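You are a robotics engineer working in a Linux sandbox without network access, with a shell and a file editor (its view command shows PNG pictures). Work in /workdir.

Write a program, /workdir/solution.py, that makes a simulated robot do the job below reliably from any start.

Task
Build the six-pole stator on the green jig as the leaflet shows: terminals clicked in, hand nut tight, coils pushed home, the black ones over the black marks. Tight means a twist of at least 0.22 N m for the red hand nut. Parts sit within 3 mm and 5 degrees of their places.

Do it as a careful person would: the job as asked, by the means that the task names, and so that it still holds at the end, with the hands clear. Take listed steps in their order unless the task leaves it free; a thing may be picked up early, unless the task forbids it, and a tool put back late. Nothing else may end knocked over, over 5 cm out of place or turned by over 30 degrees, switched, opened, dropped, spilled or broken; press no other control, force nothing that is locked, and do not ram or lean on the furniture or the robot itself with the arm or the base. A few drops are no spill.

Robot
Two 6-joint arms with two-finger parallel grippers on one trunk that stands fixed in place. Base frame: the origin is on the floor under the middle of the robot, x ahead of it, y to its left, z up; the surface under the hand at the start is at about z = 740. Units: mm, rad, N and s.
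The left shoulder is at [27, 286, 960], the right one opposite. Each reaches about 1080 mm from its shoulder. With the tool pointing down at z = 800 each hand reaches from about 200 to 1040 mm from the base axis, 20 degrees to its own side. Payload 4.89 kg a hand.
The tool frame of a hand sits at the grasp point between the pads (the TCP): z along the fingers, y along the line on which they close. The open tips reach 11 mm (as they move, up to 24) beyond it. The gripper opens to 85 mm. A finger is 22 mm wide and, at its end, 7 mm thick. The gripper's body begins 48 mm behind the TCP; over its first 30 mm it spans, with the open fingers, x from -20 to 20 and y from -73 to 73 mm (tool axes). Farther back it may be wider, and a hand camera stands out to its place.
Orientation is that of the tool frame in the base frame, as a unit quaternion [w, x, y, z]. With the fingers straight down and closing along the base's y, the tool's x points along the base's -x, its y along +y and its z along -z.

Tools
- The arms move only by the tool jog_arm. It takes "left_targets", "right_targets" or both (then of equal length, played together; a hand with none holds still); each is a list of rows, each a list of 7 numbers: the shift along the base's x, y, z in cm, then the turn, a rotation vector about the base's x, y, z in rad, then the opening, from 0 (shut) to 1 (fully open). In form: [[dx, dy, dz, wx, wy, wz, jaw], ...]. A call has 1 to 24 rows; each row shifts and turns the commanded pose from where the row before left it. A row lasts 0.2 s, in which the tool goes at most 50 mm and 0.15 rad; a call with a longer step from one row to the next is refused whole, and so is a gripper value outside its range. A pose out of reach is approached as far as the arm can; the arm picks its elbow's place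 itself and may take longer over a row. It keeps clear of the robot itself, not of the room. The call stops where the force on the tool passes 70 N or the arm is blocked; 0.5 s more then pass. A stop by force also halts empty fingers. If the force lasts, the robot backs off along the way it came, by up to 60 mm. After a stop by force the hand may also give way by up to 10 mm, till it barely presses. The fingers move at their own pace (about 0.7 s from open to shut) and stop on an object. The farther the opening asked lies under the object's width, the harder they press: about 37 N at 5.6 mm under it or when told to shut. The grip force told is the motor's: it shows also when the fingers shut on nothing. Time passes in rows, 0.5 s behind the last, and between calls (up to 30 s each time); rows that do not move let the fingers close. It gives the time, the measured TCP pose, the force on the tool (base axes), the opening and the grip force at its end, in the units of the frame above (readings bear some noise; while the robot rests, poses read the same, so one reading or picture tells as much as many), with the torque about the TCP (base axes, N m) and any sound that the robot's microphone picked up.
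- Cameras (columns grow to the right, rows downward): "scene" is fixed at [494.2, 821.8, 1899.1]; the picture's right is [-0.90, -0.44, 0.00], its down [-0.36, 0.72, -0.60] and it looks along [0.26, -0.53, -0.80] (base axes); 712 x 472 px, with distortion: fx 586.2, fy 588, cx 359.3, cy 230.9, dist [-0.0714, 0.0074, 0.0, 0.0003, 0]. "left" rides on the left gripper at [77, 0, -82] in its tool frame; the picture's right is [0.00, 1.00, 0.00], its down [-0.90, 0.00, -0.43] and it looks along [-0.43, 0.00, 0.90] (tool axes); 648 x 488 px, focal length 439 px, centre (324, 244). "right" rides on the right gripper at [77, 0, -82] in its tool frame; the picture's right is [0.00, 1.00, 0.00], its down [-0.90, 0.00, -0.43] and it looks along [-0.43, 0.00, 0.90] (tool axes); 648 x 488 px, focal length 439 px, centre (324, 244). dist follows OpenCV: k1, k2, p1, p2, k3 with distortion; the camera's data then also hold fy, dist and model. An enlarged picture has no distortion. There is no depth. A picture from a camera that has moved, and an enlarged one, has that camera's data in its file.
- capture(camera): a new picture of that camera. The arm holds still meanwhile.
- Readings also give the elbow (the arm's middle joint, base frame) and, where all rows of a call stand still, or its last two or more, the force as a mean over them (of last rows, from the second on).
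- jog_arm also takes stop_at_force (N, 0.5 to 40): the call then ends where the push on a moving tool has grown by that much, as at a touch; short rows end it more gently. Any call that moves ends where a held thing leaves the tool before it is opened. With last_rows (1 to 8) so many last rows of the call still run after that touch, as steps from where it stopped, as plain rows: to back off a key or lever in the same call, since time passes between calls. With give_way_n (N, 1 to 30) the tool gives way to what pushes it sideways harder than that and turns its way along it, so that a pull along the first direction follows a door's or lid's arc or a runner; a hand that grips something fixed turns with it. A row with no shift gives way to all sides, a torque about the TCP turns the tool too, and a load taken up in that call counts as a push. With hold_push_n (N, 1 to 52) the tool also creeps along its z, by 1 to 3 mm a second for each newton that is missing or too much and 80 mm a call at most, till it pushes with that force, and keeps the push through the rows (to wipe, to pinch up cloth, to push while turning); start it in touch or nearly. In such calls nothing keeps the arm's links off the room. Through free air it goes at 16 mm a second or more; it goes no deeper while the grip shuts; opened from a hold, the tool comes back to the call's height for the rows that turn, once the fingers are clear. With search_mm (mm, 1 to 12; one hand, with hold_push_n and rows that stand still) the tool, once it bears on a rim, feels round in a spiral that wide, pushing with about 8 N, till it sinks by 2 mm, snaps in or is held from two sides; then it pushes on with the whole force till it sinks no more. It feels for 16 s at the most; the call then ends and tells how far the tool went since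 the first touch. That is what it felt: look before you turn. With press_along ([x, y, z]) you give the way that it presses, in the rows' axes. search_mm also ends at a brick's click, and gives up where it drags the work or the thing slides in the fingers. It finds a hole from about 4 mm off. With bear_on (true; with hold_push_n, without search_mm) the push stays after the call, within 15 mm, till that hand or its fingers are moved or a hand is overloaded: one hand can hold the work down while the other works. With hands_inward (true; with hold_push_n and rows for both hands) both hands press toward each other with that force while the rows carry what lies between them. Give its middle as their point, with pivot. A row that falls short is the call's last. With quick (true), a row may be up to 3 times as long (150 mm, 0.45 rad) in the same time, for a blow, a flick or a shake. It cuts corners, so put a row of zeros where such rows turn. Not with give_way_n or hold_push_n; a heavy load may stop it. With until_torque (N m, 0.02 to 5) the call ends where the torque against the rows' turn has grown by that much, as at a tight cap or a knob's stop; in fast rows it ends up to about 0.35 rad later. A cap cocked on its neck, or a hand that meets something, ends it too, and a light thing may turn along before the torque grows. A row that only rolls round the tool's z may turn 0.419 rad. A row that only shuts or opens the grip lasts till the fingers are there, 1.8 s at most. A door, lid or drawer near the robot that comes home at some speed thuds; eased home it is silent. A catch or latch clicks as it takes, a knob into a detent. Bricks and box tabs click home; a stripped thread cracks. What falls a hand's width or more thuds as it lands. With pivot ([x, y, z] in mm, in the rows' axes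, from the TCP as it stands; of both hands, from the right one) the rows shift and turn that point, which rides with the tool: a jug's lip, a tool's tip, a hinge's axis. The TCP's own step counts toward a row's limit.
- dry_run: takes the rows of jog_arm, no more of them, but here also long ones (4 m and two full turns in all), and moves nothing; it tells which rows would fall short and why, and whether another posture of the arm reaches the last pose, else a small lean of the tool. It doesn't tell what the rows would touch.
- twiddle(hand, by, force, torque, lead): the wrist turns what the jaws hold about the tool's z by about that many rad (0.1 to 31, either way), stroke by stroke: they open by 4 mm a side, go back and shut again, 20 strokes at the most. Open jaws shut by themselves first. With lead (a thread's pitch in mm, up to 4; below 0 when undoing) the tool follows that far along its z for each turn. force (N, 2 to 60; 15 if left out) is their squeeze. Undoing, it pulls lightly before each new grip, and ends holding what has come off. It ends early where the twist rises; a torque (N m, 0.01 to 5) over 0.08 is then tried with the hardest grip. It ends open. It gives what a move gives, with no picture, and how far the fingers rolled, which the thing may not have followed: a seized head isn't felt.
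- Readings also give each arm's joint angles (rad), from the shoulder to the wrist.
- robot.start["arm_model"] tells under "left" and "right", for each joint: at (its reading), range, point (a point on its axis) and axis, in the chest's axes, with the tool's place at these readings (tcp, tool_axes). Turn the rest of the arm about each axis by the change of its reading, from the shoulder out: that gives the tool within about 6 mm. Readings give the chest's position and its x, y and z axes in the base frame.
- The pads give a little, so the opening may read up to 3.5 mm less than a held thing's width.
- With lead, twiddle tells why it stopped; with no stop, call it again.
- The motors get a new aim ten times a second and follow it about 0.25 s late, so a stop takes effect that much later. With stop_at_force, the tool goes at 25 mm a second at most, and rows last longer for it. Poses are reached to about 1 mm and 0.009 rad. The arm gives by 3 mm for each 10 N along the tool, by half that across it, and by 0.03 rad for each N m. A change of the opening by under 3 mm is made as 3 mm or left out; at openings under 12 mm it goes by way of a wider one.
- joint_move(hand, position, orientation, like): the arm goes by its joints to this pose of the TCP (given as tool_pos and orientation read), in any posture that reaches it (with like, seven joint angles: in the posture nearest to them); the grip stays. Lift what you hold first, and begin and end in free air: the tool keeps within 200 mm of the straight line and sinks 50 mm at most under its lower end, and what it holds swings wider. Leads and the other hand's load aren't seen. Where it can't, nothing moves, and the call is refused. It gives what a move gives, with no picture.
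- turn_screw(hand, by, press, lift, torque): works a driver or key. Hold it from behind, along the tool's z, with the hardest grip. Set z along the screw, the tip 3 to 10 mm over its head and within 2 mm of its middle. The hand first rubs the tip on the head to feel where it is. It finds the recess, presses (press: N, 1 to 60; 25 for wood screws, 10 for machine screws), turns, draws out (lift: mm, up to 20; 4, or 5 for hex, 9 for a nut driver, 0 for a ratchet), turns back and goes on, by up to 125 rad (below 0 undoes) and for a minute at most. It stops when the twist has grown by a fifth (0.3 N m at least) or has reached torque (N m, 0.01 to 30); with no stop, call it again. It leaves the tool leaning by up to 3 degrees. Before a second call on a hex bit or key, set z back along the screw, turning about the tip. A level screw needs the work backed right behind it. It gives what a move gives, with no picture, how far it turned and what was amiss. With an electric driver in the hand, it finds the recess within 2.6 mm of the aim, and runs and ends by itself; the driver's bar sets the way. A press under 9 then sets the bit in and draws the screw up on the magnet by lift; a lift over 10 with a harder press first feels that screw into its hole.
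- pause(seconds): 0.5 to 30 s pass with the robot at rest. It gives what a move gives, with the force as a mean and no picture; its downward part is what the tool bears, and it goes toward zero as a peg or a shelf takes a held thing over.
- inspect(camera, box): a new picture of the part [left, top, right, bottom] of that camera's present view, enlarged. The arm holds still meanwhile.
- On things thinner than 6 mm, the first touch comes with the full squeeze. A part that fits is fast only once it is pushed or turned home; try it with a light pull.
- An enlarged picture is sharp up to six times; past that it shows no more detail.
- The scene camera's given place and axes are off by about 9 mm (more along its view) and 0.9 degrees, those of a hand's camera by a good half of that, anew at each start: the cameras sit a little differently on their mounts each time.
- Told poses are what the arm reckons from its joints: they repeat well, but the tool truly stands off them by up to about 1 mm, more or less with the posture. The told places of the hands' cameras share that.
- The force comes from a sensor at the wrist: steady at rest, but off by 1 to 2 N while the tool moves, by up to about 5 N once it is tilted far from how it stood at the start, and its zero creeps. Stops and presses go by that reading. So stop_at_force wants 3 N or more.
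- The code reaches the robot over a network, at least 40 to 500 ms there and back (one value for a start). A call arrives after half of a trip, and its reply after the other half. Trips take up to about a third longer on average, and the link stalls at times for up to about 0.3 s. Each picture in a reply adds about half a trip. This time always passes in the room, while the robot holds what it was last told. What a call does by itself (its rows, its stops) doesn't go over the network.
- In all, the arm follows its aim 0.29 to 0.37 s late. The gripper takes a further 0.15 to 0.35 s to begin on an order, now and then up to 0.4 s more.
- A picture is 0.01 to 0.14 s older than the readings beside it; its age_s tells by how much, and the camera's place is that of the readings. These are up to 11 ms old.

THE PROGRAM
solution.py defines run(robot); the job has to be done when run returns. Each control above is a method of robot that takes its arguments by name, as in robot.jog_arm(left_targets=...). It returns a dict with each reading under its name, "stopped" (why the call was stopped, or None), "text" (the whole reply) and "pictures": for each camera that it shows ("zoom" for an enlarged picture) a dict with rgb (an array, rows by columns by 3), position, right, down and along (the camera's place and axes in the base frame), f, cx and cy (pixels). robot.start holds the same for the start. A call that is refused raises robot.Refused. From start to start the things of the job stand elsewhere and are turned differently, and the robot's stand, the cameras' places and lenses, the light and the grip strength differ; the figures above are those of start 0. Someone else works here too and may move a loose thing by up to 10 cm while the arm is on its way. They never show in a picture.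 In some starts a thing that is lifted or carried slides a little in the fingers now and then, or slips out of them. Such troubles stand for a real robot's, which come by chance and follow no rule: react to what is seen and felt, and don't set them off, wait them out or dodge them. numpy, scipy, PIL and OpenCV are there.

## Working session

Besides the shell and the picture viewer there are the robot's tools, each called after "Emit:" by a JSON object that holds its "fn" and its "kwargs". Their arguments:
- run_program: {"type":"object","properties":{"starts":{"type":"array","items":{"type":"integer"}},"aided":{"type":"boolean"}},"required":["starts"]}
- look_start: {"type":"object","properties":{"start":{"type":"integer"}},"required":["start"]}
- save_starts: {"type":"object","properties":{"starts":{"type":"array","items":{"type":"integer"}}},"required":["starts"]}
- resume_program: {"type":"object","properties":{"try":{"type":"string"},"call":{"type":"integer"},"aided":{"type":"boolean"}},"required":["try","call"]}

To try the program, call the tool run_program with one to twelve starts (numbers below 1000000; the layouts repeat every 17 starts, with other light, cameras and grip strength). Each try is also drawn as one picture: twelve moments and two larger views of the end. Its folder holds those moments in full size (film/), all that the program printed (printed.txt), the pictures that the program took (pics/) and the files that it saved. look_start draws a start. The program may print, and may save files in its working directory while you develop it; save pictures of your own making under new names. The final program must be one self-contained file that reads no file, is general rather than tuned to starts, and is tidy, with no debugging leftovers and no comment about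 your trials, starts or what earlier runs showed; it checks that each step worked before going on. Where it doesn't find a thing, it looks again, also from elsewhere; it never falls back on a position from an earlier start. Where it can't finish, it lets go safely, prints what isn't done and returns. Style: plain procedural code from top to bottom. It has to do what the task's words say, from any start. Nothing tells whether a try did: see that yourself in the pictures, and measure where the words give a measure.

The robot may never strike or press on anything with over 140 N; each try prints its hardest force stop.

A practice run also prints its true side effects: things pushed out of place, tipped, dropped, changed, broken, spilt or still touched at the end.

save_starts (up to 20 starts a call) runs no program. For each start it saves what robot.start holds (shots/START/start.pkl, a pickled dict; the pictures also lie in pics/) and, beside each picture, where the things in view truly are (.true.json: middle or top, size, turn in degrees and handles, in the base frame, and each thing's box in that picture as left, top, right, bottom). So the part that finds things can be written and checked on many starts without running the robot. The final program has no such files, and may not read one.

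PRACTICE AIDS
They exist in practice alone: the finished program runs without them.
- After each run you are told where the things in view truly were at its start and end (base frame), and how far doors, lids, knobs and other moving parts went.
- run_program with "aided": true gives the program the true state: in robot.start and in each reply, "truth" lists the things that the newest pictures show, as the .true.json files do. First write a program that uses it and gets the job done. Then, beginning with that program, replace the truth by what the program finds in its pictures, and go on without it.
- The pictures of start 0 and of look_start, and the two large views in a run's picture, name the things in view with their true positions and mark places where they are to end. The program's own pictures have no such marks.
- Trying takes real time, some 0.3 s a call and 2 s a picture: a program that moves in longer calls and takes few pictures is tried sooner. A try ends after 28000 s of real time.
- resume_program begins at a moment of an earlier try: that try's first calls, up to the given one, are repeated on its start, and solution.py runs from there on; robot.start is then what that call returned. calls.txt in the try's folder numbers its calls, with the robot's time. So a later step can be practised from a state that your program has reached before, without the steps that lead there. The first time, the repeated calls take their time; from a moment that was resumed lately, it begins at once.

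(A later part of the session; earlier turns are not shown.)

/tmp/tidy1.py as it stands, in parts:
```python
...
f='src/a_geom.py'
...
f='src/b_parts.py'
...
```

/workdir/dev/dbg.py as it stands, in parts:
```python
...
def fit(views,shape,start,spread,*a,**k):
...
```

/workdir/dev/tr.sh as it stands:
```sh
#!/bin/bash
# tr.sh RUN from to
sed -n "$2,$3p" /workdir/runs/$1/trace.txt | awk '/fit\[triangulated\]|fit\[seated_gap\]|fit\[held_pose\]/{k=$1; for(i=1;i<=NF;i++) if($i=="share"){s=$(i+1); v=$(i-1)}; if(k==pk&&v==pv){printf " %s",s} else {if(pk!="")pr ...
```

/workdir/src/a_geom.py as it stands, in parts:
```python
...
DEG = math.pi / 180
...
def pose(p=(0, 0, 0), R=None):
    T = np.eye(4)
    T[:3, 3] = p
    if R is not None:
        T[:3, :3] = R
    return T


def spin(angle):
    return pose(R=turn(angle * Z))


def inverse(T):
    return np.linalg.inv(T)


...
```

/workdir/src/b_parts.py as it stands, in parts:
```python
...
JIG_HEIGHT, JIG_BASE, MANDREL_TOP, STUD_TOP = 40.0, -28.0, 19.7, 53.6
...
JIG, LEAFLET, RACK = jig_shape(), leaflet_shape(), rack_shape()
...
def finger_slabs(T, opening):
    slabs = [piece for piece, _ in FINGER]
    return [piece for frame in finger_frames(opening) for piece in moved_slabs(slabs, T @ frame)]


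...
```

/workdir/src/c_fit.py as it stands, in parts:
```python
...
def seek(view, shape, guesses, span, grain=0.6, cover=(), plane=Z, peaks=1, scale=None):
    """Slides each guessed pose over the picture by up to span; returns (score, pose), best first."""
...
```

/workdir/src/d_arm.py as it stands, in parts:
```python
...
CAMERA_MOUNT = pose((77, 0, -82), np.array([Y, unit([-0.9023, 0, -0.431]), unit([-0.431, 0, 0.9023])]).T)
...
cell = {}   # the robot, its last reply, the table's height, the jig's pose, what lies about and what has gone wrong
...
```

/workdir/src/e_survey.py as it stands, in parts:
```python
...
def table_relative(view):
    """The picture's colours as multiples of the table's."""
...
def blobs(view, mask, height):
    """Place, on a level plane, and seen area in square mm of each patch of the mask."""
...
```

Emit:
{"fn": "run_program", "kwargs": {"starts": [17,18,19,20,21,22,23,24,25], "aided": true}}

```text
start 17: the program ran to its end; ended at 1953 s after 718 calls; force stops 0; side effects: none; picture: runs/028_start17/film.png
truly, at the start (base frame, mm): lamination pack middle [790.0, 285.0, 756.0], turned -78.0 degrees; lamination pack middle [820.0, 430.0, 756.0], turned -110.0 degrees; lamination pack middle [940.0, 345.0, 756.0], turned -82.0 degrees; copper rivet middle [923.0, 127.0, 752.0], turned 12.0 degrees; copper rivet middle [985.0, 36.0, 752.0], turned 134.0 degrees; copper rivet middle [732.0, 189.0, 752.0], turned 177.0 degrees; copper coil middle [795.0, -59.0, 754.0], turned -180.0 degrees; copper coil middle [715.0, 68.0, 754.0], turned 167.0 degrees; black coil middle [718.0, -260.0, 754.0], turned -88.0 degrees; copper coil middle [884.0, 235.0, 754.0], turned -149.0 degrees; copper coil middle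 [807.0, -168.0, 754.0], turned 84.0 degrees; black coil middle [1032.0, -149.0, 754.0], turned 109.0 degrees; terminal plate middle [855.0, -260.0, 757.0], turned -75.0 degrees; clamp collar middle [847.0, -7.0, 750.0], turned 55.0 degrees; brass terminal middle [705.0, -144.0, 744.0], turned -64.0 degrees; brass terminal middle [799.0, -121.0, 744.0], turned 44.0 degrees
truly, at the end (base frame, mm): lamination pack middle [820.0, 100.0, 787.0], turned -90.0 degrees; lamination pack middle [820.0, 100.0, 782.0], turned -90.0 degrees; lamination pack middle [820.0, 100.0, 791.0], turned -90.0 degrees; copper rivet middle [809.0, 82.0, 786.0], turned 66.0 degrees; copper rivet middle [841.0, 100.0, 786.0], turned -7.0 degrees; copper rivet middle [810.0, 118.0, 786.0], turned 170.0 degrees; copper coil middle [787.0, 119.0, 786.0], turned 150.0 degrees; copper coil middle [853.0, 119.0, 786.0], turned -150.0 degrees; black coil middle [820.0, 62.0, 786.0], turned -90.0 degrees; copper coil middle [787.0, 81.0, 786.0], turned -150.0 degrees; copper coil middle [853.0, 81.0, 786.0], turned -30.0 degrees; black coil middle [820.0, 138.0, 786.0], turned -90.0 degrees; terminal plate middle [820.0, 100.0, 797.0], turned -92.0 degrees; clamp collar middle [820.0, 100.0, 810.0], turned 92.0 degrees; brass terminal middle [830.0, 81.0, 804.0], turned 146.0 degrees; brass terminal middle [832.0, 118.0, 804.0], turned -163.0 degrees
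The stator is built.

start 18: the program ran to its end; ended at 1604 s after 629 calls; force stops 0; side effects: none; picture: runs/028_start18/film.png
truly, at the start (base frame, mm): lamination pack middle [640.0, 185.0, 756.0], turned -78.0 degrees; lamination pack middle [670.0, 330.0, 756.0], turned -110.0 degrees; lamination pack middle [790.0, 245.0, 756.0], turned -82.0 degrees; copper rivet middle [766.0, 147.0, 752.0], turned 19.0 degrees; copper rivet middle [714.0, -83.0, 752.0], turned 23.0 degrees; copper rivet middle [622.0, -83.0, 752.0], turned 18.0 degrees; copper coil middle [842.0, -338.0, 754.0], turned 136.0 degrees; copper coil middle [804.0, -62.0, 754.0], turned -41.0 degrees; black coil middle [515.0, -229.0, 754.0], turned 169.0 degrees; copper coil middle [561.0, -64.0, 754.0], turned 122.0 degrees; copper coil middle [705.0, -218.0, 754.0], turned 1.0 degrees; black coil middle [844.0, -10.0, 754.0], turned 129.0 degrees; terminal plate middle [705.0, -360.0, 757.0], turned -75.0 degrees; clamp collar middle [458.0, -46.0, 750.0], turned -123.0 degrees; brass terminal middle [617.0, -232.0, 744.0], turned -27.0 degrees; brass terminal middle [543.0, 14.0, 744.0], turned 83.0 degrees
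truly, at the end (base frame, mm): lamination pack middle [670.0, 0.0, 787.0], turned -90.0 degrees; lamination pack middle [670.0, 0.0, 782.0], turned -90.0 degrees; lamination pack middle [670.0, 0.0, 791.0], turned -90.0 degrees; copper rivet middle [659.0, -18.0, 786.0], turned 53.0 degrees; copper rivet middle [660.0, 18.0, 786.0], turned 16.0 degrees; copper coil middle [637.0, 19.0, 786.0], turned 150.0 degrees; copper coil middle [637.0, -19.0, 786.0], turned 30.0 degrees; copper coil middle [703.0, 19.0, 786.0], turned -150.0 degrees; copper coil middle [704.0, -19.0, 786.0], turned -30.0 degrees; black coil middle [670.0, -38.0, 786.0], turned 90.0 degrees; terminal plate middle [670.0, 0.0, 797.0], turned -91.0 degrees; clamp collar middle [670.0, 0.0, 810.0], turned -114.0 degrees; brass terminal middle [648.0, 0.0, 804.0], turned 153.0 degrees; brass terminal middle [681.0, 18.0, 804.0], turned -153.0 degrees; red hand nut middle [670.0, 0.0, 830.0], turned -94.0 degrees; magnet cage middle [670.0, -750.0, 753.0], turned -90.0 degrees
The stator is built.

start 19: the program ran to its end; ended at 2017 s after 715 calls; force stops 0; side effects: none; picture: runs/028_start19/film.png
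truly, at the start (base frame, mm): lamination pack middle [690.0, 235.0, 756.0], turned -78.0 degrees; lamination pack middle [720.0, 380.0, 756.0], turned -110.0 degrees; lamination pack middle [840.0, 295.0, 756.0], turned -82.0 degrees; copper rivet middle [839.0, -228.0, 752.0], turned -44.0 degrees; copper rivet middle [511.0, -6.0, 752.0], turned -69.0 degrees; copper rivet middle [827.0, 2.0, 752.0], turned 179.0 degrees; copper coil middle [750.0, -207.0, 754.0], turned 130.0 degrees; copper coil middle [602.0, 132.0, 754.0], turned -28.0 degrees; black coil middle [882.0, -229.0, 754.0], turned -33.0 degrees; copper coil middle [816.0, 203.0, 754.0], turned 114.0 degrees; copper coil middle [605.0, 29.0, 754.0], turned -94.0 degrees; black coil middle [674.0, -228.0, 754.0], turned -161.0 degrees; terminal plate middle [755.0, -310.0, 757.0], turned -75.0 degrees; clamp collar middle [692.0, -120.0, 750.0], turned -18.0 degrees; brass terminal middle [838.0, 38.0, 744.0], turned -17.0 degrees; brass terminal middle [741.0, 143.0, 744.0], turned -60.0 degrees
truly, at the end (base frame, mm): lamination pack middle [720.0, 50.0, 787.0], turned -90.0 degrees; lamination pack middle [719.0, 50.0, 782.0], turned -90.0 degrees; lamination pack middle [720.0, 50.0, 791.0], turned -90.0 degrees; copper rivet middle [709.0, 31.0, 786.0], turned -21.0 degrees; copper rivet middle [709.0, 68.0, 786.0], turned 157.0 degrees; copper coil middle [687.0, 69.0, 786.0], turned 150.0 degrees; black coil middle [720.0, 88.0, 786.0], turned 90.0 degrees; copper coil middle [686.0, 32.0, 786.0], turned -150.0 degrees; copper coil middle [753.0, 69.0, 786.0], turned -150.0 degrees; black coil middle [720.0, 12.0, 786.0], turned 90.0 degrees; terminal plate middle [720.0, 50.0,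 797.0], turned -90.0 degrees; clamp collar middle [720.0, 51.0, 810.0], turned -2.0 degrees; brass terminal middle [698.0, 50.0, 804.0], turned 163.0 degrees; red hand nut middle [720.0, 50.0, 830.0], turned -22.0 degrees; magnet cage middle [720.0, -700.0, 753.0], turned -90.0 degrees
The stator is built.

start 20: the program ran to its end; ended at 1915 s after 637 calls; force stops 0; side effects: none; picture: runs/028_start20/film.png
truly, at the start (base frame, mm): lamination pack middle [640.0, 185.0, 756.0], turned -78.0 degrees; lamination pack middle [670.0, 330.0, 756.0], turned -110.0 degrees; lamination pack middle [790.0, 245.0, 756.0], turned -82.0 degrees; copper rivet middle [778.0, -20.0, 752.0], turned 142.0 degrees; copper rivet middle [858.0, 110.0, 757.0], turned -61.0 degrees; copper rivet middle [845.0, -7.0, 752.0], turned 42.0 degrees; copper coil middle [651.0, -273.0, 754.0], turned 6.0 degrees; copper coil middle [454.0, -238.0, 754.0], turned 157.0 degrees; black coil middle [593.0, -251.0, 754.0], turned 35.0 degrees; copper coil middle [741.0, -290.0, 754.0], turned -69.0 degrees; copper coil middle [843.0, -179.0, 754.0], turned -4.0 degrees; black coil middle [792.0, -430.0, 754.0], turned 64.0 degrees; terminal plate middle [705.0, -360.0, 757.0], turned -75.0 degrees; clamp collar middle [897.0, -319.0, 750.0], turned 134.0 degrees; brass terminal middle [470.0, -178.0, 744.0], turned 72.0 degrees; brass terminal middle [537.0, -322.0, 744.0], turned -59.0 degrees
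truly, at the end (base frame, mm): lamination pack middle [670.0, 0.0, 791.0], turned -90.0 degrees; lamination pack middle [671.0, 0.0, 782.0], turned -90.0 degrees; lamination pack middle [670.0, 0.0, 787.0], turned -90.0 degrees; copper rivet middle [660.0, 18.0, 786.0], turned 141.0 degrees; copper rivet middle [692.0, 0.0, 786.0], turned -73.0 degrees; copper rivet middle [660.0, -19.0, 786.0], turned 101.0 degrees; copper coil middle [637.0, -19.0, 786.0], turned 30.0 degrees; copper coil middle [704.0, 19.0, 786.0], turned -150.0 degrees; black coil middle [670.0, 38.0, 786.0], turned -90.0 degrees; copper coil middle [637.0, 19.0, 786.0], turned -30.0 degrees; copper coil middle [704.0, -19.0, 786.0], turned -30.0 degrees; black coil middle [670.0, -39.0, 786.0], turned 90.0 degrees; terminal plate middle [670.0, 0.0, 797.0], turned -89.0 degrees; clamp collar middle [671.0, 0.0, 810.0], turned 166.0 degrees; brass terminal middle [648.0, 0.0, 804.0], turned 170.0 degrees; brass terminal middle [681.0, -19.0, 804.0], turned 148.0 degrees
The stator is built.

start 21: the program ran to its end; ended at 50 s after 21 calls; force stops 0; side effects: none; picture: runs/028_start21/film.png
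truly, at the start (base frame, mm): lamination pack middle [690.0, 235.0, 756.0], turned -78.0 degrees; lamination pack middle [720.0, 380.0, 756.0], turned -110.0 degrees; lamination pack middle [840.0, 295.0, 756.0], turned -82.0 degrees; copper rivet middle [896.0, 101.0, 757.0], turned -117.0 degrees; copper rivet middle [635.0, 107.0, 752.0], turned -28.0 degrees; copper rivet middle [749.0, -143.0, 752.0], turned 78.0 degrees; copper coil middle [595.0, -31.0, 754.0], turned -125.0 degrees; copper coil middle [513.0, -116.0, 754.0], turned 58.0 degrees; black coil middle [915.0, -313.0, 754.0], turned 13.0 degrees; copper coil middle [567.0, 111.0, 754.0], turned 80.0 degrees; copper coil middle [874.0, -45.0, 754.0], turned -57.0 degrees; black coil middle [742.0, -233.0, 754.0], turned 49.0 degrees; terminal plate middle [755.0, -310.0, 757.0], turned -75.0 degrees; clamp collar middle [635.0, -125.0, 750.0], turned 127.0 degrees; brass terminal middle [935.0, -155.0, 744.0], turned 40.0 degrees; brass terminal middle [674.0, -72.0, 744.0], turned 160.0 degrees
truly, at the end (base frame, mm): lamination pack middle [690.0, 235.0, 756.0], turned -78.0 degrees; lamination pack middle [720.0, 380.0, 756.0], turned -110.0 degrees; lamination pack middle [840.0, 295.0, 756.0], turned -82.0 degrees; copper rivet middle [896.0, 101.0, 757.0], turned -117.0 degrees; copper rivet middle [635.0, 107.0, 752.0], turned -28.0 degrees; copper rivet middle [749.0, -143.0, 752.0], turned 78.0 degrees; copper coil middle [595.0, -31.0, 754.0], turned -125.0 degrees; copper coil middle [513.0, -116.0, 754.0], turned 58.0 degrees; black coil middle [915.0, -313.0, 754.0], turned 13.0 degrees; copper coil middle [567.0, 111.0, 754.0], turned 80.0 degrees; copper coil middle [874.0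, -45.0, 754.0], turned -57.0 degrees; black coil middle [742.0, -233.0, 754.0], turned 49.0 degrees; terminal plate middle [755.0, -310.0, 757.0], turned -75.0 degrees; clamp collar middle [635.0, -125.0, 750.0], turned 127.0 degrees; brass terminal middle [935.0, -155.0, 744.0], turned 40.0 degrees; brass terminal middle [674.0, -72.0, 744.0], turned 160.0 degrees
The jig wasn't found.
Not done: 3 x pack not fitted; 3 x rivet not fitted; 1 x plate not fitted; 3 x terminal not fitted; 1 x collar not fitted; 1 x nut not fitted; 2 x black coil not fitted; 4 x copper coil not fitted

start 22: the program ran to its end; ended at 1764 s after 616 calls; force stops 0; side effects: none; picture: runs/028_start22/film.png
truly, at the start (base frame, mm): lamination pack middle [690.0, 335.0, 756.0], turned -78.0 degrees; lamination pack middle [720.0, 480.0, 756.0], turned -110.0 degrees; lamination pack middle [840.0, 395.0, 756.0], turned -82.0 degrees; copper rivet middle [747.0, -5.0, 752.0], turned -129.0 degrees; copper rivet middle [612.0, 204.0, 752.0], turned 101.0 degrees; copper rivet middle [829.0, 126.0, 752.0], turned 1.0 degrees; copper coil middle [590.0, 39.0, 754.0], turned 23.0 degrees; copper coil middle [889.0, -151.0, 754.0], turned 53.0 degrees; black coil middle [665.0, -82.0, 754.0], turned -24.0 degrees; copper coil middle [856.0, -269.0, 754.0], turned -5.0 degrees; copper coil middle [599.0, 253.0, 754.0], turned -123.0 degrees; black coil middle [939.0, -148.0, 754.0], turned -59.0 degrees; terminal plate middle [753.0, -211.0, 757.0], turned -79.0 degrees; clamp collar middle [853.0, 67.0, 750.0], turned -12.0 degrees; brass terminal middle [705.0, -10.0, 744.0], turned 146.0 degrees; brass terminal middle [742.0, 43.0, 744.0], turned -124.0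 degrees
truly, at the end (base frame, mm): lamination pack middle [720.0, 150.0, 791.0], turned -90.0 degrees; lamination pack middle [720.0, 150.0, 782.0], turned -90.0 degrees; lamination pack middle [720.0, 150.0, 787.0], turned -90.0 degrees; copper rivet middle [710.0, 132.0, 786.0], turned -67.0 degrees; copper coil middle [590.0, 39.0, 754.0], turned 23.0 degrees; copper coil middle [889.0, -151.0, 754.0], turned 53.0 degrees; black coil middle [665.0, -82.0, 754.0], turned -24.0 degrees; copper coil middle [856.0, -269.0, 754.0], turned -5.0 degrees; copper coil middle [599.0, 253.0, 754.0], turned -123.0 degrees; black coil middle [939.0, -148.0, 754.0], turned -59.0 degrees; terminal plate middle [720.0, 150.0, 797.0], turned -90.0 degrees; clamp collar middle [853.0, 67.0, 750.0], turned -12.0 degrees; brass terminal middle [731.0, 131.0, 804.0], turned 146.0 degrees; brass terminal middle [731.0, 169.0, 804.0], turned -153.0 degrees; brass terminal middle [1049.0, -11.0, 744.0], turned -165.0 degrees; red hand nut middle [720.0, -104.0, 750.0], turned -160.0 degrees
Not done: 1 x terminal not fitted; 1 x collar not fitted; 1 x nut not fitted; 2 x black coil not fitted; 4 x copper coil not fitted

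start 23: the program ran to its end; ended at 2169 s after 773 calls; force stops 0; side effects: none; picture: runs/028_start23/film.png
truly, at the start (base frame, mm): lamination pack middle [740.0, 185.0, 756.0], turned -78.0 degrees; lamination pack middle [770.0, 330.0, 756.0], turned -110.0 degrees; lamination pack middle [890.0, 245.0, 756.0], turned -82.0 degrees; copper rivet middle [702.0, -211.0, 752.0], turned 39.0 degrees; copper rivet middle [844.0, 106.0, 752.0], turned 48.0 degrees; copper rivet middle [932.0, 163.0, 752.0], turned -130.0 degrees; copper coil middle [877.0, -349.0, 754.0], turned -117.0 degrees; copper coil middle [977.0, -246.0, 754.0], turned 74.0 degrees; black coil middle [695.0, -334.0, 754.0], turned -147.0 degrees; copper coil middle [568.0, 61.0, 754.0], turned 139.0 degrees; copper coil middle [915.0, -9.0, 754.0], turned -173.0 degrees; black coil middle [904.0, -71.0, 754.0], turned 100.0 degrees; terminal plate middle [805.0, -360.0, 757.0], turned -75.0 degrees; clamp collar middle [788.0, -129.0, 750.0], turned -78.0 degrees; brass terminal middle [984.0, -332.0, 744.0], turned -172.0 degrees; brass terminal middle [877.0, 5.0, 744.0], turned 64.0 degrees
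truly, at the end (base frame, mm): lamination pack middle [770.0, 0.0, 791.0], turned -90.0 degrees; lamination pack middle [770.0, 0.0, 782.0], turned -90.0 degrees; lamination pack middle [770.0, 0.0, 787.0], turned -90.0 degrees; copper rivet middle [760.0, -18.0, 786.0], turned 60.0 degrees; copper rivet middle [759.0, 19.0, 786.0], turned 38.0 degrees; copper rivet middle [791.0, 1.0, 786.0], turned -123.0 degrees; copper coil middle [737.0, -19.0, 786.0], turned -150.0 degrees; copper coil middle [737.0, 19.0, 786.0], turned -30.0 degrees; black coil middle [770.0, -38.0, 786.0], turned -90.0 degrees; copper coil middle [803.0, -19.0, 786.0], turned 150.0 degrees; copper coil middle [803.0, 19.0, 786.0], turned -150.0 degrees; black coil middle [770.0, 39.0, 786.0], turned -90.0 degrees; terminal plate middle [770.0, 0.0, 797.0], turned -89.0 degrees; clamp collar middle [770.0, 0.0, 810.0], turned -89.0 degrees; brass terminal middle [780.0, 19.0, 804.0], turned -135.0 degrees; brass terminal middle [781.0, -18.0, 804.0], turned 168.0 degrees
The stator is built.

start 24: the program ran to its end; ended at 1946 s after 674 calls; force stops 0; side effects: none; picture: runs/028_start24/film.png
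truly, at the start (base frame, mm): lamination pack middle [790.0, 385.0, 756.0], turned -78.0 degrees; lamination pack middle [820.0, 530.0, 756.0], turned -110.0 degrees; lamination pack middle [940.0, 445.0, 756.0], turned -82.0 degrees; copper rivet middle [871.0, 336.0, 752.0], turned -57.0 degrees; copper rivet middle [710.0, 184.0, 752.0], turned -105.0 degrees; copper rivet middle [940.0, 45.0, 757.0], turned 33.0 degrees; copper coil middle [967.0, -263.0, 754.0], turned 29.0 degrees; copper coil middle [694.0, 297.0, 754.0], turned 25.0 degrees; black coil middle [972.0, 193.0, 754.0], turned -164.0 degrees; copper coil middle [861.0, 23.0, 754.0], turned -167.0 degrees; copper coil middle [699.0, 60.0, 754.0], turned 89.0 degrees; black coil middle [898.0, -78.0, 754.0], turned -122.0 degrees; terminal plate middle [855.0, -160.0, 757.0], turned -75.0 degrees; clamp collar middle [660.0, -84.0, 750.0], turned 117.0 degrees; brass terminal middle [818.0, 42.0, 744.0], turned -131.0 degrees; brass terminal middle [910.0, 333.0, 744.0], turned -26.0 degrees
truly, at the end (base frame, mm): lamination pack middle [820.0, 199.0, 787.0], turned -90.0 degrees; lamination pack middle [820.0, 200.0, 782.0], turned -90.0 degrees; lamination pack middle [820.0, 200.0, 791.0], turned -90.0 degrees; copper rivet middle [809.0, 181.0, 786.0], turned -10.0 degrees; copper rivet middle [809.0, 218.0, 786.0], turned -115.0 degrees; copper rivet middle [841.0, 199.0, 786.0], turned -100.0 degrees; copper coil middle [787.0, 180.0, 786.0], turned 30.0 degrees; copper coil middle [787.0, 219.0, 786.0], turned -30.0 degrees; black coil middle [820.0, 161.0, 786.0], turned -90.0 degrees; copper coil middle [854.0, 181.0, 786.0], turned 150.0 degrees; copper coil middle [853.0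, 218.0, 786.0], turned -150.0 degrees; black coil middle [820.0, 238.0, 786.0], turned 90.0 degrees; terminal plate middle [820.0, 200.0, 797.0], turned -90.0 degrees; clamp collar middle [820.0, 199.0, 810.0], turned 138.0 degrees; brass terminal middle [831.0, 218.0, 804.0], turned -153.0 degrees; brass terminal middle [798.0, 199.0, 804.0], turned 132.0 degrees
The stator is built.

start 25: the program ran to its end; ended at 1791 s after 680 calls; force stops 0; side effects: none; picture: runs/028_start25/film.png
truly, at the start (base frame, mm): lamination pack middle [740.0, 285.0, 756.0], turned -78.0 degrees; lamination pack middle [770.0, 430.0, 756.0], turned -110.0 degrees; lamination pack middle [890.0, 345.0, 756.0], turned -82.0 degrees; copper rivet middle [756.0, -120.0, 752.0], turned 108.0 degrees; copper rivet middle [860.0, 184.0, 752.0], turned -53.0 degrees; copper rivet middle [965.0, 457.0, 752.0], turned -69.0 degrees; copper coil middle [950.0, -261.0, 754.0], turned -46.0 degrees; copper coil middle [901.0, 91.0, 754.0], turned 143.0 degrees; black coil middle [941.0, 9.0, 754.0], turned 10.0 degrees; copper coil middle [846.0, -139.0, 754.0], turned -159.0 degrees; copper coil middle [606.0, -117.0, 754.0], turned -54.0 degrees; black coil middle [643.0, -257.0, 754.0], turned 5.0 degrees; terminal plate middle [806.0, -262.0, 757.0], turned -74.0 degrees; clamp collar middle [894.0, -200.0, 750.0], turned 59.0 degrees; brass terminal middle [862.0, 242.0, 744.0], turned -67.0 degrees; brass terminal middle [963.0, -115.0, 744.0], turned 121.0 degrees
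truly, at the end (base frame, mm): lamination pack middle [770.0, 100.0, 791.0], turned -90.0 degrees; lamination pack middle [770.0, 100.0, 782.0], turned -90.0 degrees; lamination pack middle [770.0, 100.0, 787.0], turned -90.0 degrees; copper rivet middle [760.0, 81.0, 786.0], turned 169.0 degrees; copper rivet middle [760.0, 118.0, 786.0], turned -68.0 degrees; copper rivet middle [791.0, 100.0, 786.0], turned -70.0 degrees; copper coil middle [737.0, 118.0, 786.0], turned -30.0 degrees; copper coil middle [804.0, 81.0, 786.0], turned 150.0 degrees; black coil middle [770.0, 62.0, 786.0], turned 90.0 degrees; copper coil middle [737.0, 81.0, 786.0], turned -150.0 degrees; copper coil middle [804.0, 119.0, 786.0], turned 30.0 degrees; black coil middle [770.0, 138.0, 786.0], turned -90.0 degrees; terminal plate middle [770.0, 100.0, 797.0], turned -90.0 degrees; clamp collar middle [770.0, 100.0, 810.0], turned 79.0 degrees; brass terminal middle [781.0, 119.0, 804.0], turned -149.0 degrees; brass terminal middle [749.0, 100.0, 804.0], turned 151.0 degrees
The stator is built.
```

```bash
cd /workdir && cat runs/028_start21/trace.txt | cut -c1-200; cat runs/028_start21/calls.txt | cut -c1-160; ls runs/028_start21/pics; python3 dev/sum.py runs/028_start22/ | grep -v "stops so far" | grep -v "build pl/" | cut -c1-190
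```

```text
> locate_jig t=0.0 call=0
< locate_jig False cpu2
1 2.7 s jog_arm
2 4.8 s jog_arm
3 5.2 s capture
4 9.8 s jog_arm
5 14.4 s jog_arm
6 14.8 s inspect
7 18.6 s jog_arm
8 18.9 s inspect
9 22.7 s jog_arm
10 23.0 s inspect
11 27.5 s jog_arm
12 27.9 s inspect
13 32.1 s jog_arm
14 32.5 s inspect
15 36.0 s jog_arm
16 36.4 s inspect
17 39.9 s jog_arm
18 40.2 s inspect
19 42.5 s jog_arm
20 48.4 s jog_arm
21 50.1 s jog_arm
000_left.json
000_left.png
000_right.json
000_right.png
000_scene.json
000_scene.png
003_left.json
003_left.png
008_zoom.json
008_zoom.png
010_zoom.json
010_zoom.png
013_zoom.json
013_zoom.png
015_zoom.json
015_zoom.png
018_zoom.json
018_zoom.png
021_zoom.json
021_zoom.png
023_zoom.json
023_zoom.png
== runs/028_start22/ Not done: 1 x terminal not fitted; 1 x collar not fitted; 1 x nut not fitted; 2 x black coil not fitted; 4 x copper coil not fitted
 L342 [7:terminal] < pick_up False cpu0
 L343 [7:terminal] > search terminal [884.52 -18.69 745.52] t=570.6 call=239
 L369 [7:terminal] < best_nudge {} cpu93
 L370 [7:terminal] ! plan <terminal [965.9 -21.1 745.5] up[1. 0. 0.] s1.00 rise0.07> rel [ 245. -172.  -36.] nudge pl/0246.pkl
 L371 [7:terminal] > nudge <terminal [965.9 -21.1 745.5] up[1. 0. 0.] s1.00 rise0.07> {} t=583.4 call=246
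 L376 [7:terminal] > search terminal [1004.02  -43.09  745.52] t=633.0 call=250
 L402 [7:terminal] < best_nudge {} cpu97
 L403 [7:terminal] ! plan <terminal [1004.4  -22.4  745.5] up[ 1.  0. -0.] s1.00 rise0.24> rel [ 284. -173.  -36.] nudge pl/0257.
 L404 [7:terminal] > nudge <terminal [1004.4  -22.4  745.5] up[ 1.  0. -0.] s1.00 rise0.24> {} t=644.5 call=257
 L410 [7:terminal] > search terminal [1046.9   -33.83  745.52] t=695.8 call=262
 L436 [7:terminal] < best_nudge {} cpu66
 L437 [7:terminal] ! plan <terminal [1034.1  -23.2  745.5] up[1. 0. 0.] s1.00 rise0.04> rel [ 313. -174.  -36.] nudge pl/0269.pkl
 L438 [7:terminal] > nudge <terminal [1034.1  -23.2  745.5] up[1. 0. 0.] s1.00 rise0.04> {} t=708.0 call=269
 L443 [7:terminal] > search terminal [1049.55  -27.29  745.52] t=754.2 call=273
 L469 [7:terminal] < best_nudge {} cpu88
 L470 [7:terminal] ! plan <terminal [1037.8  -23.5  745.5] up[ 1. -0.  0.] s1.00 rise0.07> rel [ 317. -174.  -36.] nudge pl/0280.
 L471 [7:terminal] > nudge <terminal [1037.8  -23.5  745.5] up[ 1. -0.  0.] s1.00 rise0.07> {} t=768.0 call=280
 L476 [7:terminal] > search terminal [1049.81  -23.48  745.52] t=813.4 call=284
 L502 [7:terminal] < best_nudge {} cpu101
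 L503 [7:terminal] ! plan <terminal [1038.2  -24.1  745.5] up[ 1.  0. -0.] s1.00 rise-0.01> rel [ 317. -175.  -36.] nudge pl/0291
 L504 [7:terminal] > nudge <terminal [1038.2  -24.1  745.5] up[ 1.  0. -0.] s1.00 rise-0.01> {} t=824.2 call=291
 L510 [7:terminal] > search terminal [1055.18   -7.15  745.52] t=875.0 call=297
 L536 [7:terminal] < best_nudge {} cpu83
 L537 [7:terminal] ! plan <terminal [1042.5  -19.2  745.5] up[ 1. -0.  0.] s1.00 rise-0.01> rel [ 322. -170.  -36.] nudge pl/0304
 L538 [7:terminal] > nudge <terminal [1042.5  -19.2  745.5] up[ 1. -0.  0.] s1.00 rise-0.01> {} t=888.4 call=304
 L543 [7:terminal] > search terminal [1053.82   -7.9   745.52] t=937.5 call=309
 L581 [7:terminal] < best_nudge {} cpu69
 L582 [7:terminal] ! plan <terminal [1045.1  -16.   745.5] up[ 1. -0. -0.] s1.00 rise0.03> rel [ 324. -167.  -36.] nudge pl/0316.
 L583 [7:terminal] > nudge <terminal [1045.1  -16.   745.5] up[ 1. -0. -0.] s1.00 rise0.03> {} t=951.9 call=316
 L588 [7:terminal] > search terminal [1051.13   -5.57  745.52] t=1000.5 call=321
 L610 [7:terminal] < examine None cpu14
 L614 [7:terminal] < stray_on_work None cpu7
 L615 [7:terminal] < search None cpu32
 L616 [7:terminal] > search terminal t=1105.7 call=351
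 L619 [7:terminal] < stray_on_work None cpu14
 L621 [7:terminal] < examine None cpu4
 L622 [7:terminal] < search None cpu80
 L712 [8:terminal] < examine None cpu11
 L789 [9:terminal] > search terminal t=1551.6 call=523
 L792 [9:terminal] < stray_on_work None cpu1
 L812 [9:terminal] < examine None cpu7
 L814 [9:terminal] < examine None cpu3
 L815 [9:terminal] < search None cpu49
 L816 [9:terminal] < do_step False cpu49
```

```bash
cd /workdir && cat dev/mont.py | head -20; cd runs/028_start21/pics && python3 /workdir/dev/mont.py /tmp/m1.png 4 0.6 003_left.png 008_zoom.png 010_zoom.png 013_zoom.png 015_zoom.png 018_zoom.png 021_zoom.png 023_zoom.png; cd /workdir; dev/tr.sh 028_start22 305 375 170 | grep -v "fit\["
```

```text
import sys
from PIL import Image, ImageDraw
def mont(files,out='/tmp/a.png',cols=2,scale=1.0):
    ims=[Image.open(f).convert('RGB') for f in files]
    ims=[im.resize((int(im.width*scale),int(im.height*scale)),Image.LANCZOS) if scale!=1 else im for im in ims]
    w=max(i.width for i in ims);h=max(i.height for i in ims)
    W=Image.new('RGB',(w*cols,h*((len(ims)+cols-1)//cols)))
    for i,(im,f) in enumerate(zip(ims,files)):
        ImageDraw.Draw(im).text((3,3),'/'.join(f.split('/')[-2:]),fill=(255,0,255))
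        W.paste(im,((i%cols)*w,(i//cols)*h))
    W.save(out)
if __name__=='__main__':
    mont(sys.argv[4:],sys.argv[1],int(sys.argv[2]),float(sys.argv[3]))
   #217 right {'sf': 6.0} pos[720.7, 149.3, 825.8] F[0.7, -0.4, 0.4] open 55.1 g22.0  
   held v91 plate 0.91 slid [ 0.  -0.  -0.1] [-0.   0.1 -0.1]
  < line_up [721.24 150.99 816.61] r[  0.1 180.   -0.3] cpu1
  #219 right {'sf': 6.0} pos[720.6, 149.8, 816.9] F[-0.5, -0.1, 4.5] open 55.1 g22.4  
 < slide_in True cpu1
 #220 right {} pos[720.6, 149.6, 814.7] F[0.4, 0.1, 0.6] open 68.0 g0.1  
  < seated_gap (0.59, 0.00) cpu1
 < finish True cpu1
< do_step True cpu9
> do_step <step terminal [18. 11. 15.]> t=519.9 call=222
 #225 left {} pos[721.7, 137.5, 964.7] F[-1.2, 0.5, -0.7] open 85.3 g0.1  
 > examine <terminal [885.1 -18.8 745.4] up[ 1.  0. -0.] s0.84 rise0.00> t=542.0 call=230
 < examine <terminal [884.5 -18.7 745.5] up[ 1. -0. -0.] s1.00 rise0.40> cpu5
  < best_move (<right w8.8 o21.8 c1.1 tilt0 tool[884. -29. 766.] G[20.6  0.  20. ]>, <right w8.8 o21.8 c0.0 tilt0 tool[502. -34. 767.] G[20.6  0.  20. ]>) cpu1
 < best_shift (<right w8.8 o21.8 c1.1 tilt0 tool[884. -29. 766.] G[20.6  0.  20. ]>, <right w8.8 o21.8 c0.0 tilt0 tool[502. -34. 767.] G[20.6  0.  20. ]>) cpu1
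 > pick_up <terminal [884.5 -18.7 745.5] up[ 1. -0. -0.] s1.00 rise0.40> <right w8.8 o21.8 c1.1 tilt0 tool[884. -29. 766.] G[20.6  0.  20. ]> t=558.2 call=236
 < pick_up False cpu0
 > search terminal [884.52 -18.69 745.52] t=570.6 call=239
  > examine <terminal [966.2 -21.9 745.5] up[ 1. -0. -0.] s0.77 rise0.00> t=574.8 call=241
  < examine <terminal [965.9 -21.1 745.5] up[1. 0. 0.] s1.00 rise0.07> cpu5
 < search <terminal [965.9 -21.1 745.5] up[1. 0. 0.] s1.00 rise0.07> cpu6
 < best_shift None cpu0
 < best_shift None cpu1
 < best_nudge {} cpu93
 ! plan <terminal [965.9 -21.1 745.5] up[1. 0. 0.] s1.00 rise0.07> rel [ 245. -172.  -36.] nudge pl/0246.pkl
 > nudge <terminal [965.9 -21.1 745.5] up[1. 0. 0.] s1.00 rise0.07> {} t=583.4 call=246
  #248 right {'sf': 4.0} pos[940.6, -17.5, 766.5] F[0.3, 0.1, 0.1] open 0.0 g20.3  
  #249 right {'sf': 10.0} pos[979.3, -40.9, 766.8] F[-0.1, 0.3, -0.2] open 0.0 g20.2  
  #250 right {'sf': 15.0} pos[953.2, -40.7, 803.5] F[0.3, 0.2, 0.3] open 0.0 g20.1  
 < nudge None cpu0
```

View /tmp/m1.png

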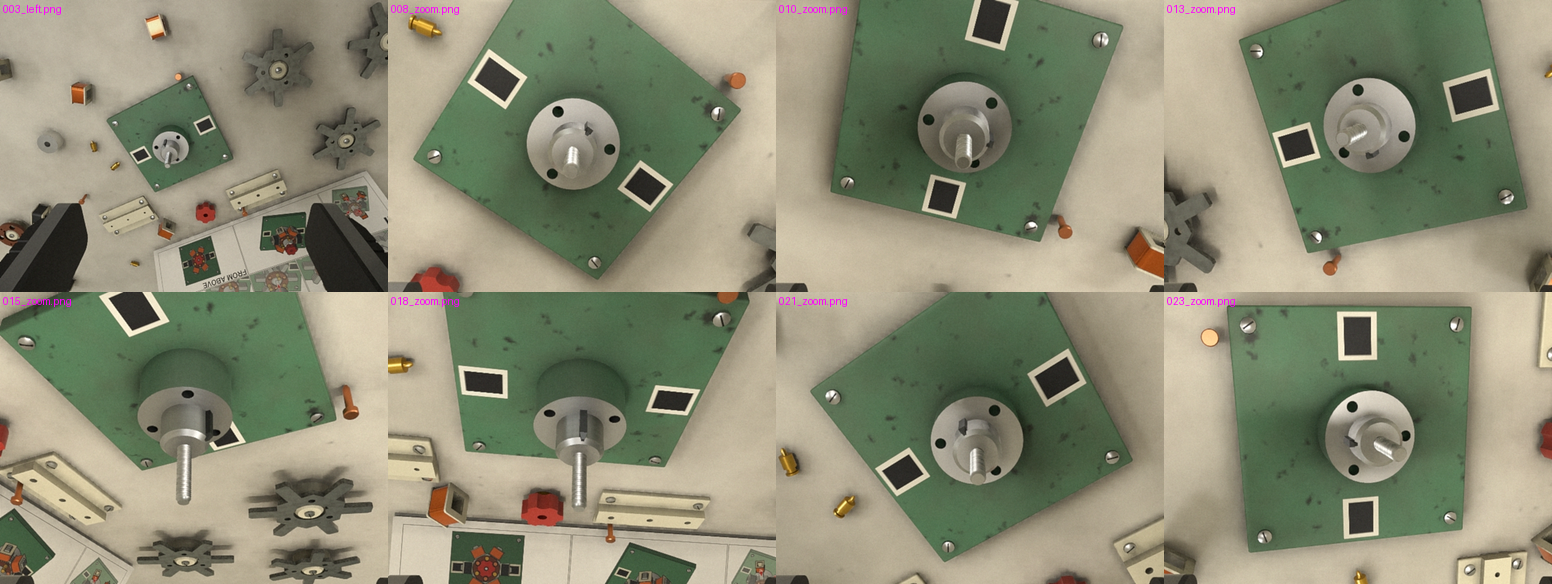

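```bash
cd /workdir && cat dev/lg.py | head -60; cat dev/t_pl.py; ls runs/028_start22/pics | grep png | sed -n 90,125p | tr '\n' ' '
```

```text
import sys,pickle,glob,time
sys.path.insert(0,'/workdir')
for f in sorted(glob.glob('/workdir/src/[a-y]_*.py')): exec(open(f).read())
from PIL import Image
def loadlog(s):
    d=pickle.load(open(f'/workdir/runs/00{7 if s<9 else 8}_start{s}/log.pkl','rb'))
    for v in d['survey']:
        v['T']=v['tool']@CAMERA_MOUNT@d['mount'][v['hand']]; v['fingers']=finger_slabs(v['tool'],85)
    d['things']={t['name']:t for t in d['truth']}
    return d
def overlay(view,items,k=1,cover=()):
    im=cv2.resize(np.ascontiguousarray(view['rgb']),None,fx=k,fy=k,interpolation=cv2.INTER_CUBIC)
    for shape,T in items:
        P,_=visible_edges(view,shape,T,cover)
        for u,v in (project(view,place(T,P))[0]+0.5)*k-0.5: cv2.circle(im,(int(u*16),int(v*16)),12,(255,0,255),-1,cv2.LINE_AA,4)
    return im
def grid(ims,out,cols=2,scale=1):
    if scale!=1: ims=[cv2.resize(i,None,fx=scale,fy=scale,interpolation=cv2.INTER_AREA) for i in ims]
    h=max(i.shape[0] for i in ims);w=max(i.shape[1] for i in ims)
    W=np.zeros((h*((len(ims)+cols-1)//cols),w*cols,3),np.uint8)
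    for n,i in enumerate(ims): W[n//cols*h:n//cols*h+i.shape[0],n%cols*w:n%cols*w+i.shape[1]]=i
    Image.fromarray(W).save(out)
def loadstate(f):
    st=pickle.load(open(f,'rb'))
    cell.update(parts=[dict(p,seen=None) for p in st['parts']],fixtures=[],built=st['built'],table=st['table'],jig=st['jig'],snapped=False,lead=None,failed=[],record=[])
    arms.update(st['arms'])
    for a in arms.values(): a.setdefault('hold',None)
    for n,T in st['fix']: add_fixture(globals()[n],T)
    for v in st.get('views',[]): v['fingers']=finger_slabs(v['tool'],85)
    return st
import json
def viewof(run,n,opening,st,hand="left"):
    f=[f for f in sorted(glob.glob(f'/workdir/runs/{run}/pics/*.png'),key=lambda f:int(f.split('/')[-1].split('_')[0])) if not f.split('/')[-1].startswith('000')][n]
    p=json.load(open(f[:-3]+'json')); axes=Rotation.from_matrix(np.array([p['right'],p['down'],p['along']]).T).as_matrix()
    tool=pose(np.array(p['position'])+arms[hand]['shift'],axes)@inverse(CAMERA_MOUNT)
    return dict(rgb=np.array(Image.open(f).convert('RGB')),f=p['f'],centre=np.array([p['cx'],p['cy']])-0.5,hand=hand,tool=tool,T=camera_pose(hand,tool),fingers=finger_slabs(tool,opening),id=n,file=f)
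__name__='x'; exec(open('/workdir/dev/t_samples.py').read())
for f in sys.argv[1:]:
    st=loadstate(f); part=st['part']; cell['failed']=st['failed']; step=[x for x in steps()[len(cell['built']):] if x['kind']==part['kind']][0]
    t=time.time(); use,how=plan(part,step); print(f,use,describe(use,how),f'{time.time()-t:.0f}s')
244_right.png 245_zoom.png 247_zoom.png 250_zoom.png 255_zoom.png 257_zoom.png 261_zoom.png 266_left.png 268_left.png 270_left.png 273_right.png 274_zoom.png 277_zoom.png 280_zoom.png 282_right.png 284_right.png 285_zoom.png 288_zoom.png 295_right.png 297_right.png 298_zoom.png 300_zoom.png 308_right.png 310_right.png 311_zoom.png 313_zoom.png 320_right.png 322_right.png 323_zoom.png 325_zoom.png 332_right.png 334_right.png 335_zoom.png 337_zoom.png 346_right.png 348_right.png 
```

```bash
cd /workdir && cat > dev/t_jig.py <<'E'
exec(open('/workdir/dev/lg.py').read())
def rawview(f,opening=85):
    p=json.load(open(f[:-3]+'json')); axes=Rotation.from_matrix(np.array([p['right'],p['down'],p['along']]).T).as_matrix()
    tool=pose(np.array(p['position']),axes)@inverse(CAMERA_MOUNT)
    return dict(rgb=np.array(Image.open(f).convert('RGB')),f=p['f'],centre=np.array([p['cx'],p['cy']])-0.5,tool=tool,T=tool@CAMERA_MOUNT,fingers=finger_slabs(tool,opening))
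cell['table']=740.
if __name__=='__main__':
  for run in sys.argv[1:]:
    fs=[f for f in sorted(glob.glob(run+'/pics/*.png')) if '/000' not in f]
    view=rawview(fs[0])
    red, green, blue = table_relative(view).transpose(2, 0, 1)
    for point, area in blobs(view, (green > 1.25 * red) & (green > 1.08 * blue), cell["table"] + 12):
        if 11000 < area < 28000:
            seat = np.r_[point[:2], cell["table"] + JIG_HEIGHT]
            results = seek(view, JIG, [pose(seat) @ spin(a * DEG) for a in range(0, 360, 4)], 35, 1.2)
            out=[]
            for sc,T in results[:4]:
                T,share=fit([view], JIG, T, (15, 15, 15, 0.02, 0.02, 0.1), (4, 3, 2, 1.2, 0.8))
                out.append(f"{sc:.2f} yaw{math.atan2(T[1,0],T[0,0])/DEG:.0f} sh{share:.2f} {T[:3,3].round()}")
            print(run,int(area),' | '.join(out))
E
python3 dev/t_jig.py runs/028_start*; cd runs/028_start22/pics && python3 /workdir/dev/mont.py /tmp/m1.png 3 0.8 273_right.png 282_right.png 284_right.png 297_right.png 310_right.png 348_right.png
```

```text
runs/028_start17 13812 0.48 yaw-90 sh0.94 [816.  97. 774.] | 0.46 yaw-90 sh0.94 [816.  97. 774.] | 0.45 yaw90 sh0.87 [816.  97. 774.] | 0.43 yaw90 sh0.87 [816.  97. 774.]
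runs/028_start18 15322 0.56 yaw-90 sh0.92 [674.   4. 781.] | 0.55 yaw-90 sh0.92 [674.   4. 781.] | 0.52 yaw90 sh0.89 [674.   4. 781.] | 0.51 yaw90 sh0.89 [674.   4. 781.]
runs/028_start19 15208 0.55 yaw-90 sh0.93 [715.  53. 782.] | 0.53 yaw90 sh0.86 [715.  53. 782.] | 0.51 yaw-90 sh0.93 [715.  53. 782.] | 0.50 yaw90 sh0.86 [715.  53. 782.]
runs/028_start20 15467 0.49 yaw-90 sh0.92 [663.  -1. 782.] | 0.48 yaw-90 sh0.92 [663.  -1. 782.] | 0.46 yaw90 sh0.88 [663.  -1. 782.] | 0.45 yaw90 sh0.88 [663.  -1. 782.]
runs/028_start21 16283 0.51 yaw-90 sh0.93 [712.  54. 796.] | 0.48 yaw-90 sh0.94 [712.  54. 796.] | 0.48 yaw90 sh0.90 [712.  54. 796.] | 0.45 yaw90 sh0.90 [712.  54. 796.]
runs/028_start22 16605 0.49 yaw-90 sh0.95 [720. 149. 785.] | 0.49 yaw-90 sh0.95 [720. 149. 785.] | 0.46 yaw90 sh0.89 [720. 149. 785.] | 0.45 yaw90 sh0.89 [720. 149. 785.]
runs/028_start23 15594 0.47 yaw-90 sh0.94 [770.  -3. 796.] | 0.46 yaw-90 sh0.94 [770.  -3. 796.] | 0.43 yaw90 sh0.90 [770.  -3. 796.] | 0.42 yaw90 sh0.90 [770.  -3. 796.]
runs/028_start24 14328 0.47 yaw-90 sh0.93 [826. 192. 772.] | 0.47 yaw-90 sh0.93 [826. 192. 772.] | 0.44 yaw90 sh0.86 [826. 192. 772.] | 0.44 yaw90 sh0.86 [826. 192. 772.]
runs/028_start25 15406 0.48 yaw-90 sh0.91 [767. 106. 789.] | 0.46 yaw-90 sh0.92 [767. 106. 789.] | 0.44 yaw90 sh0.86 [767. 106. 789.] | 0.43 yaw90 sh0.86 [767. 106. 789.]
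```

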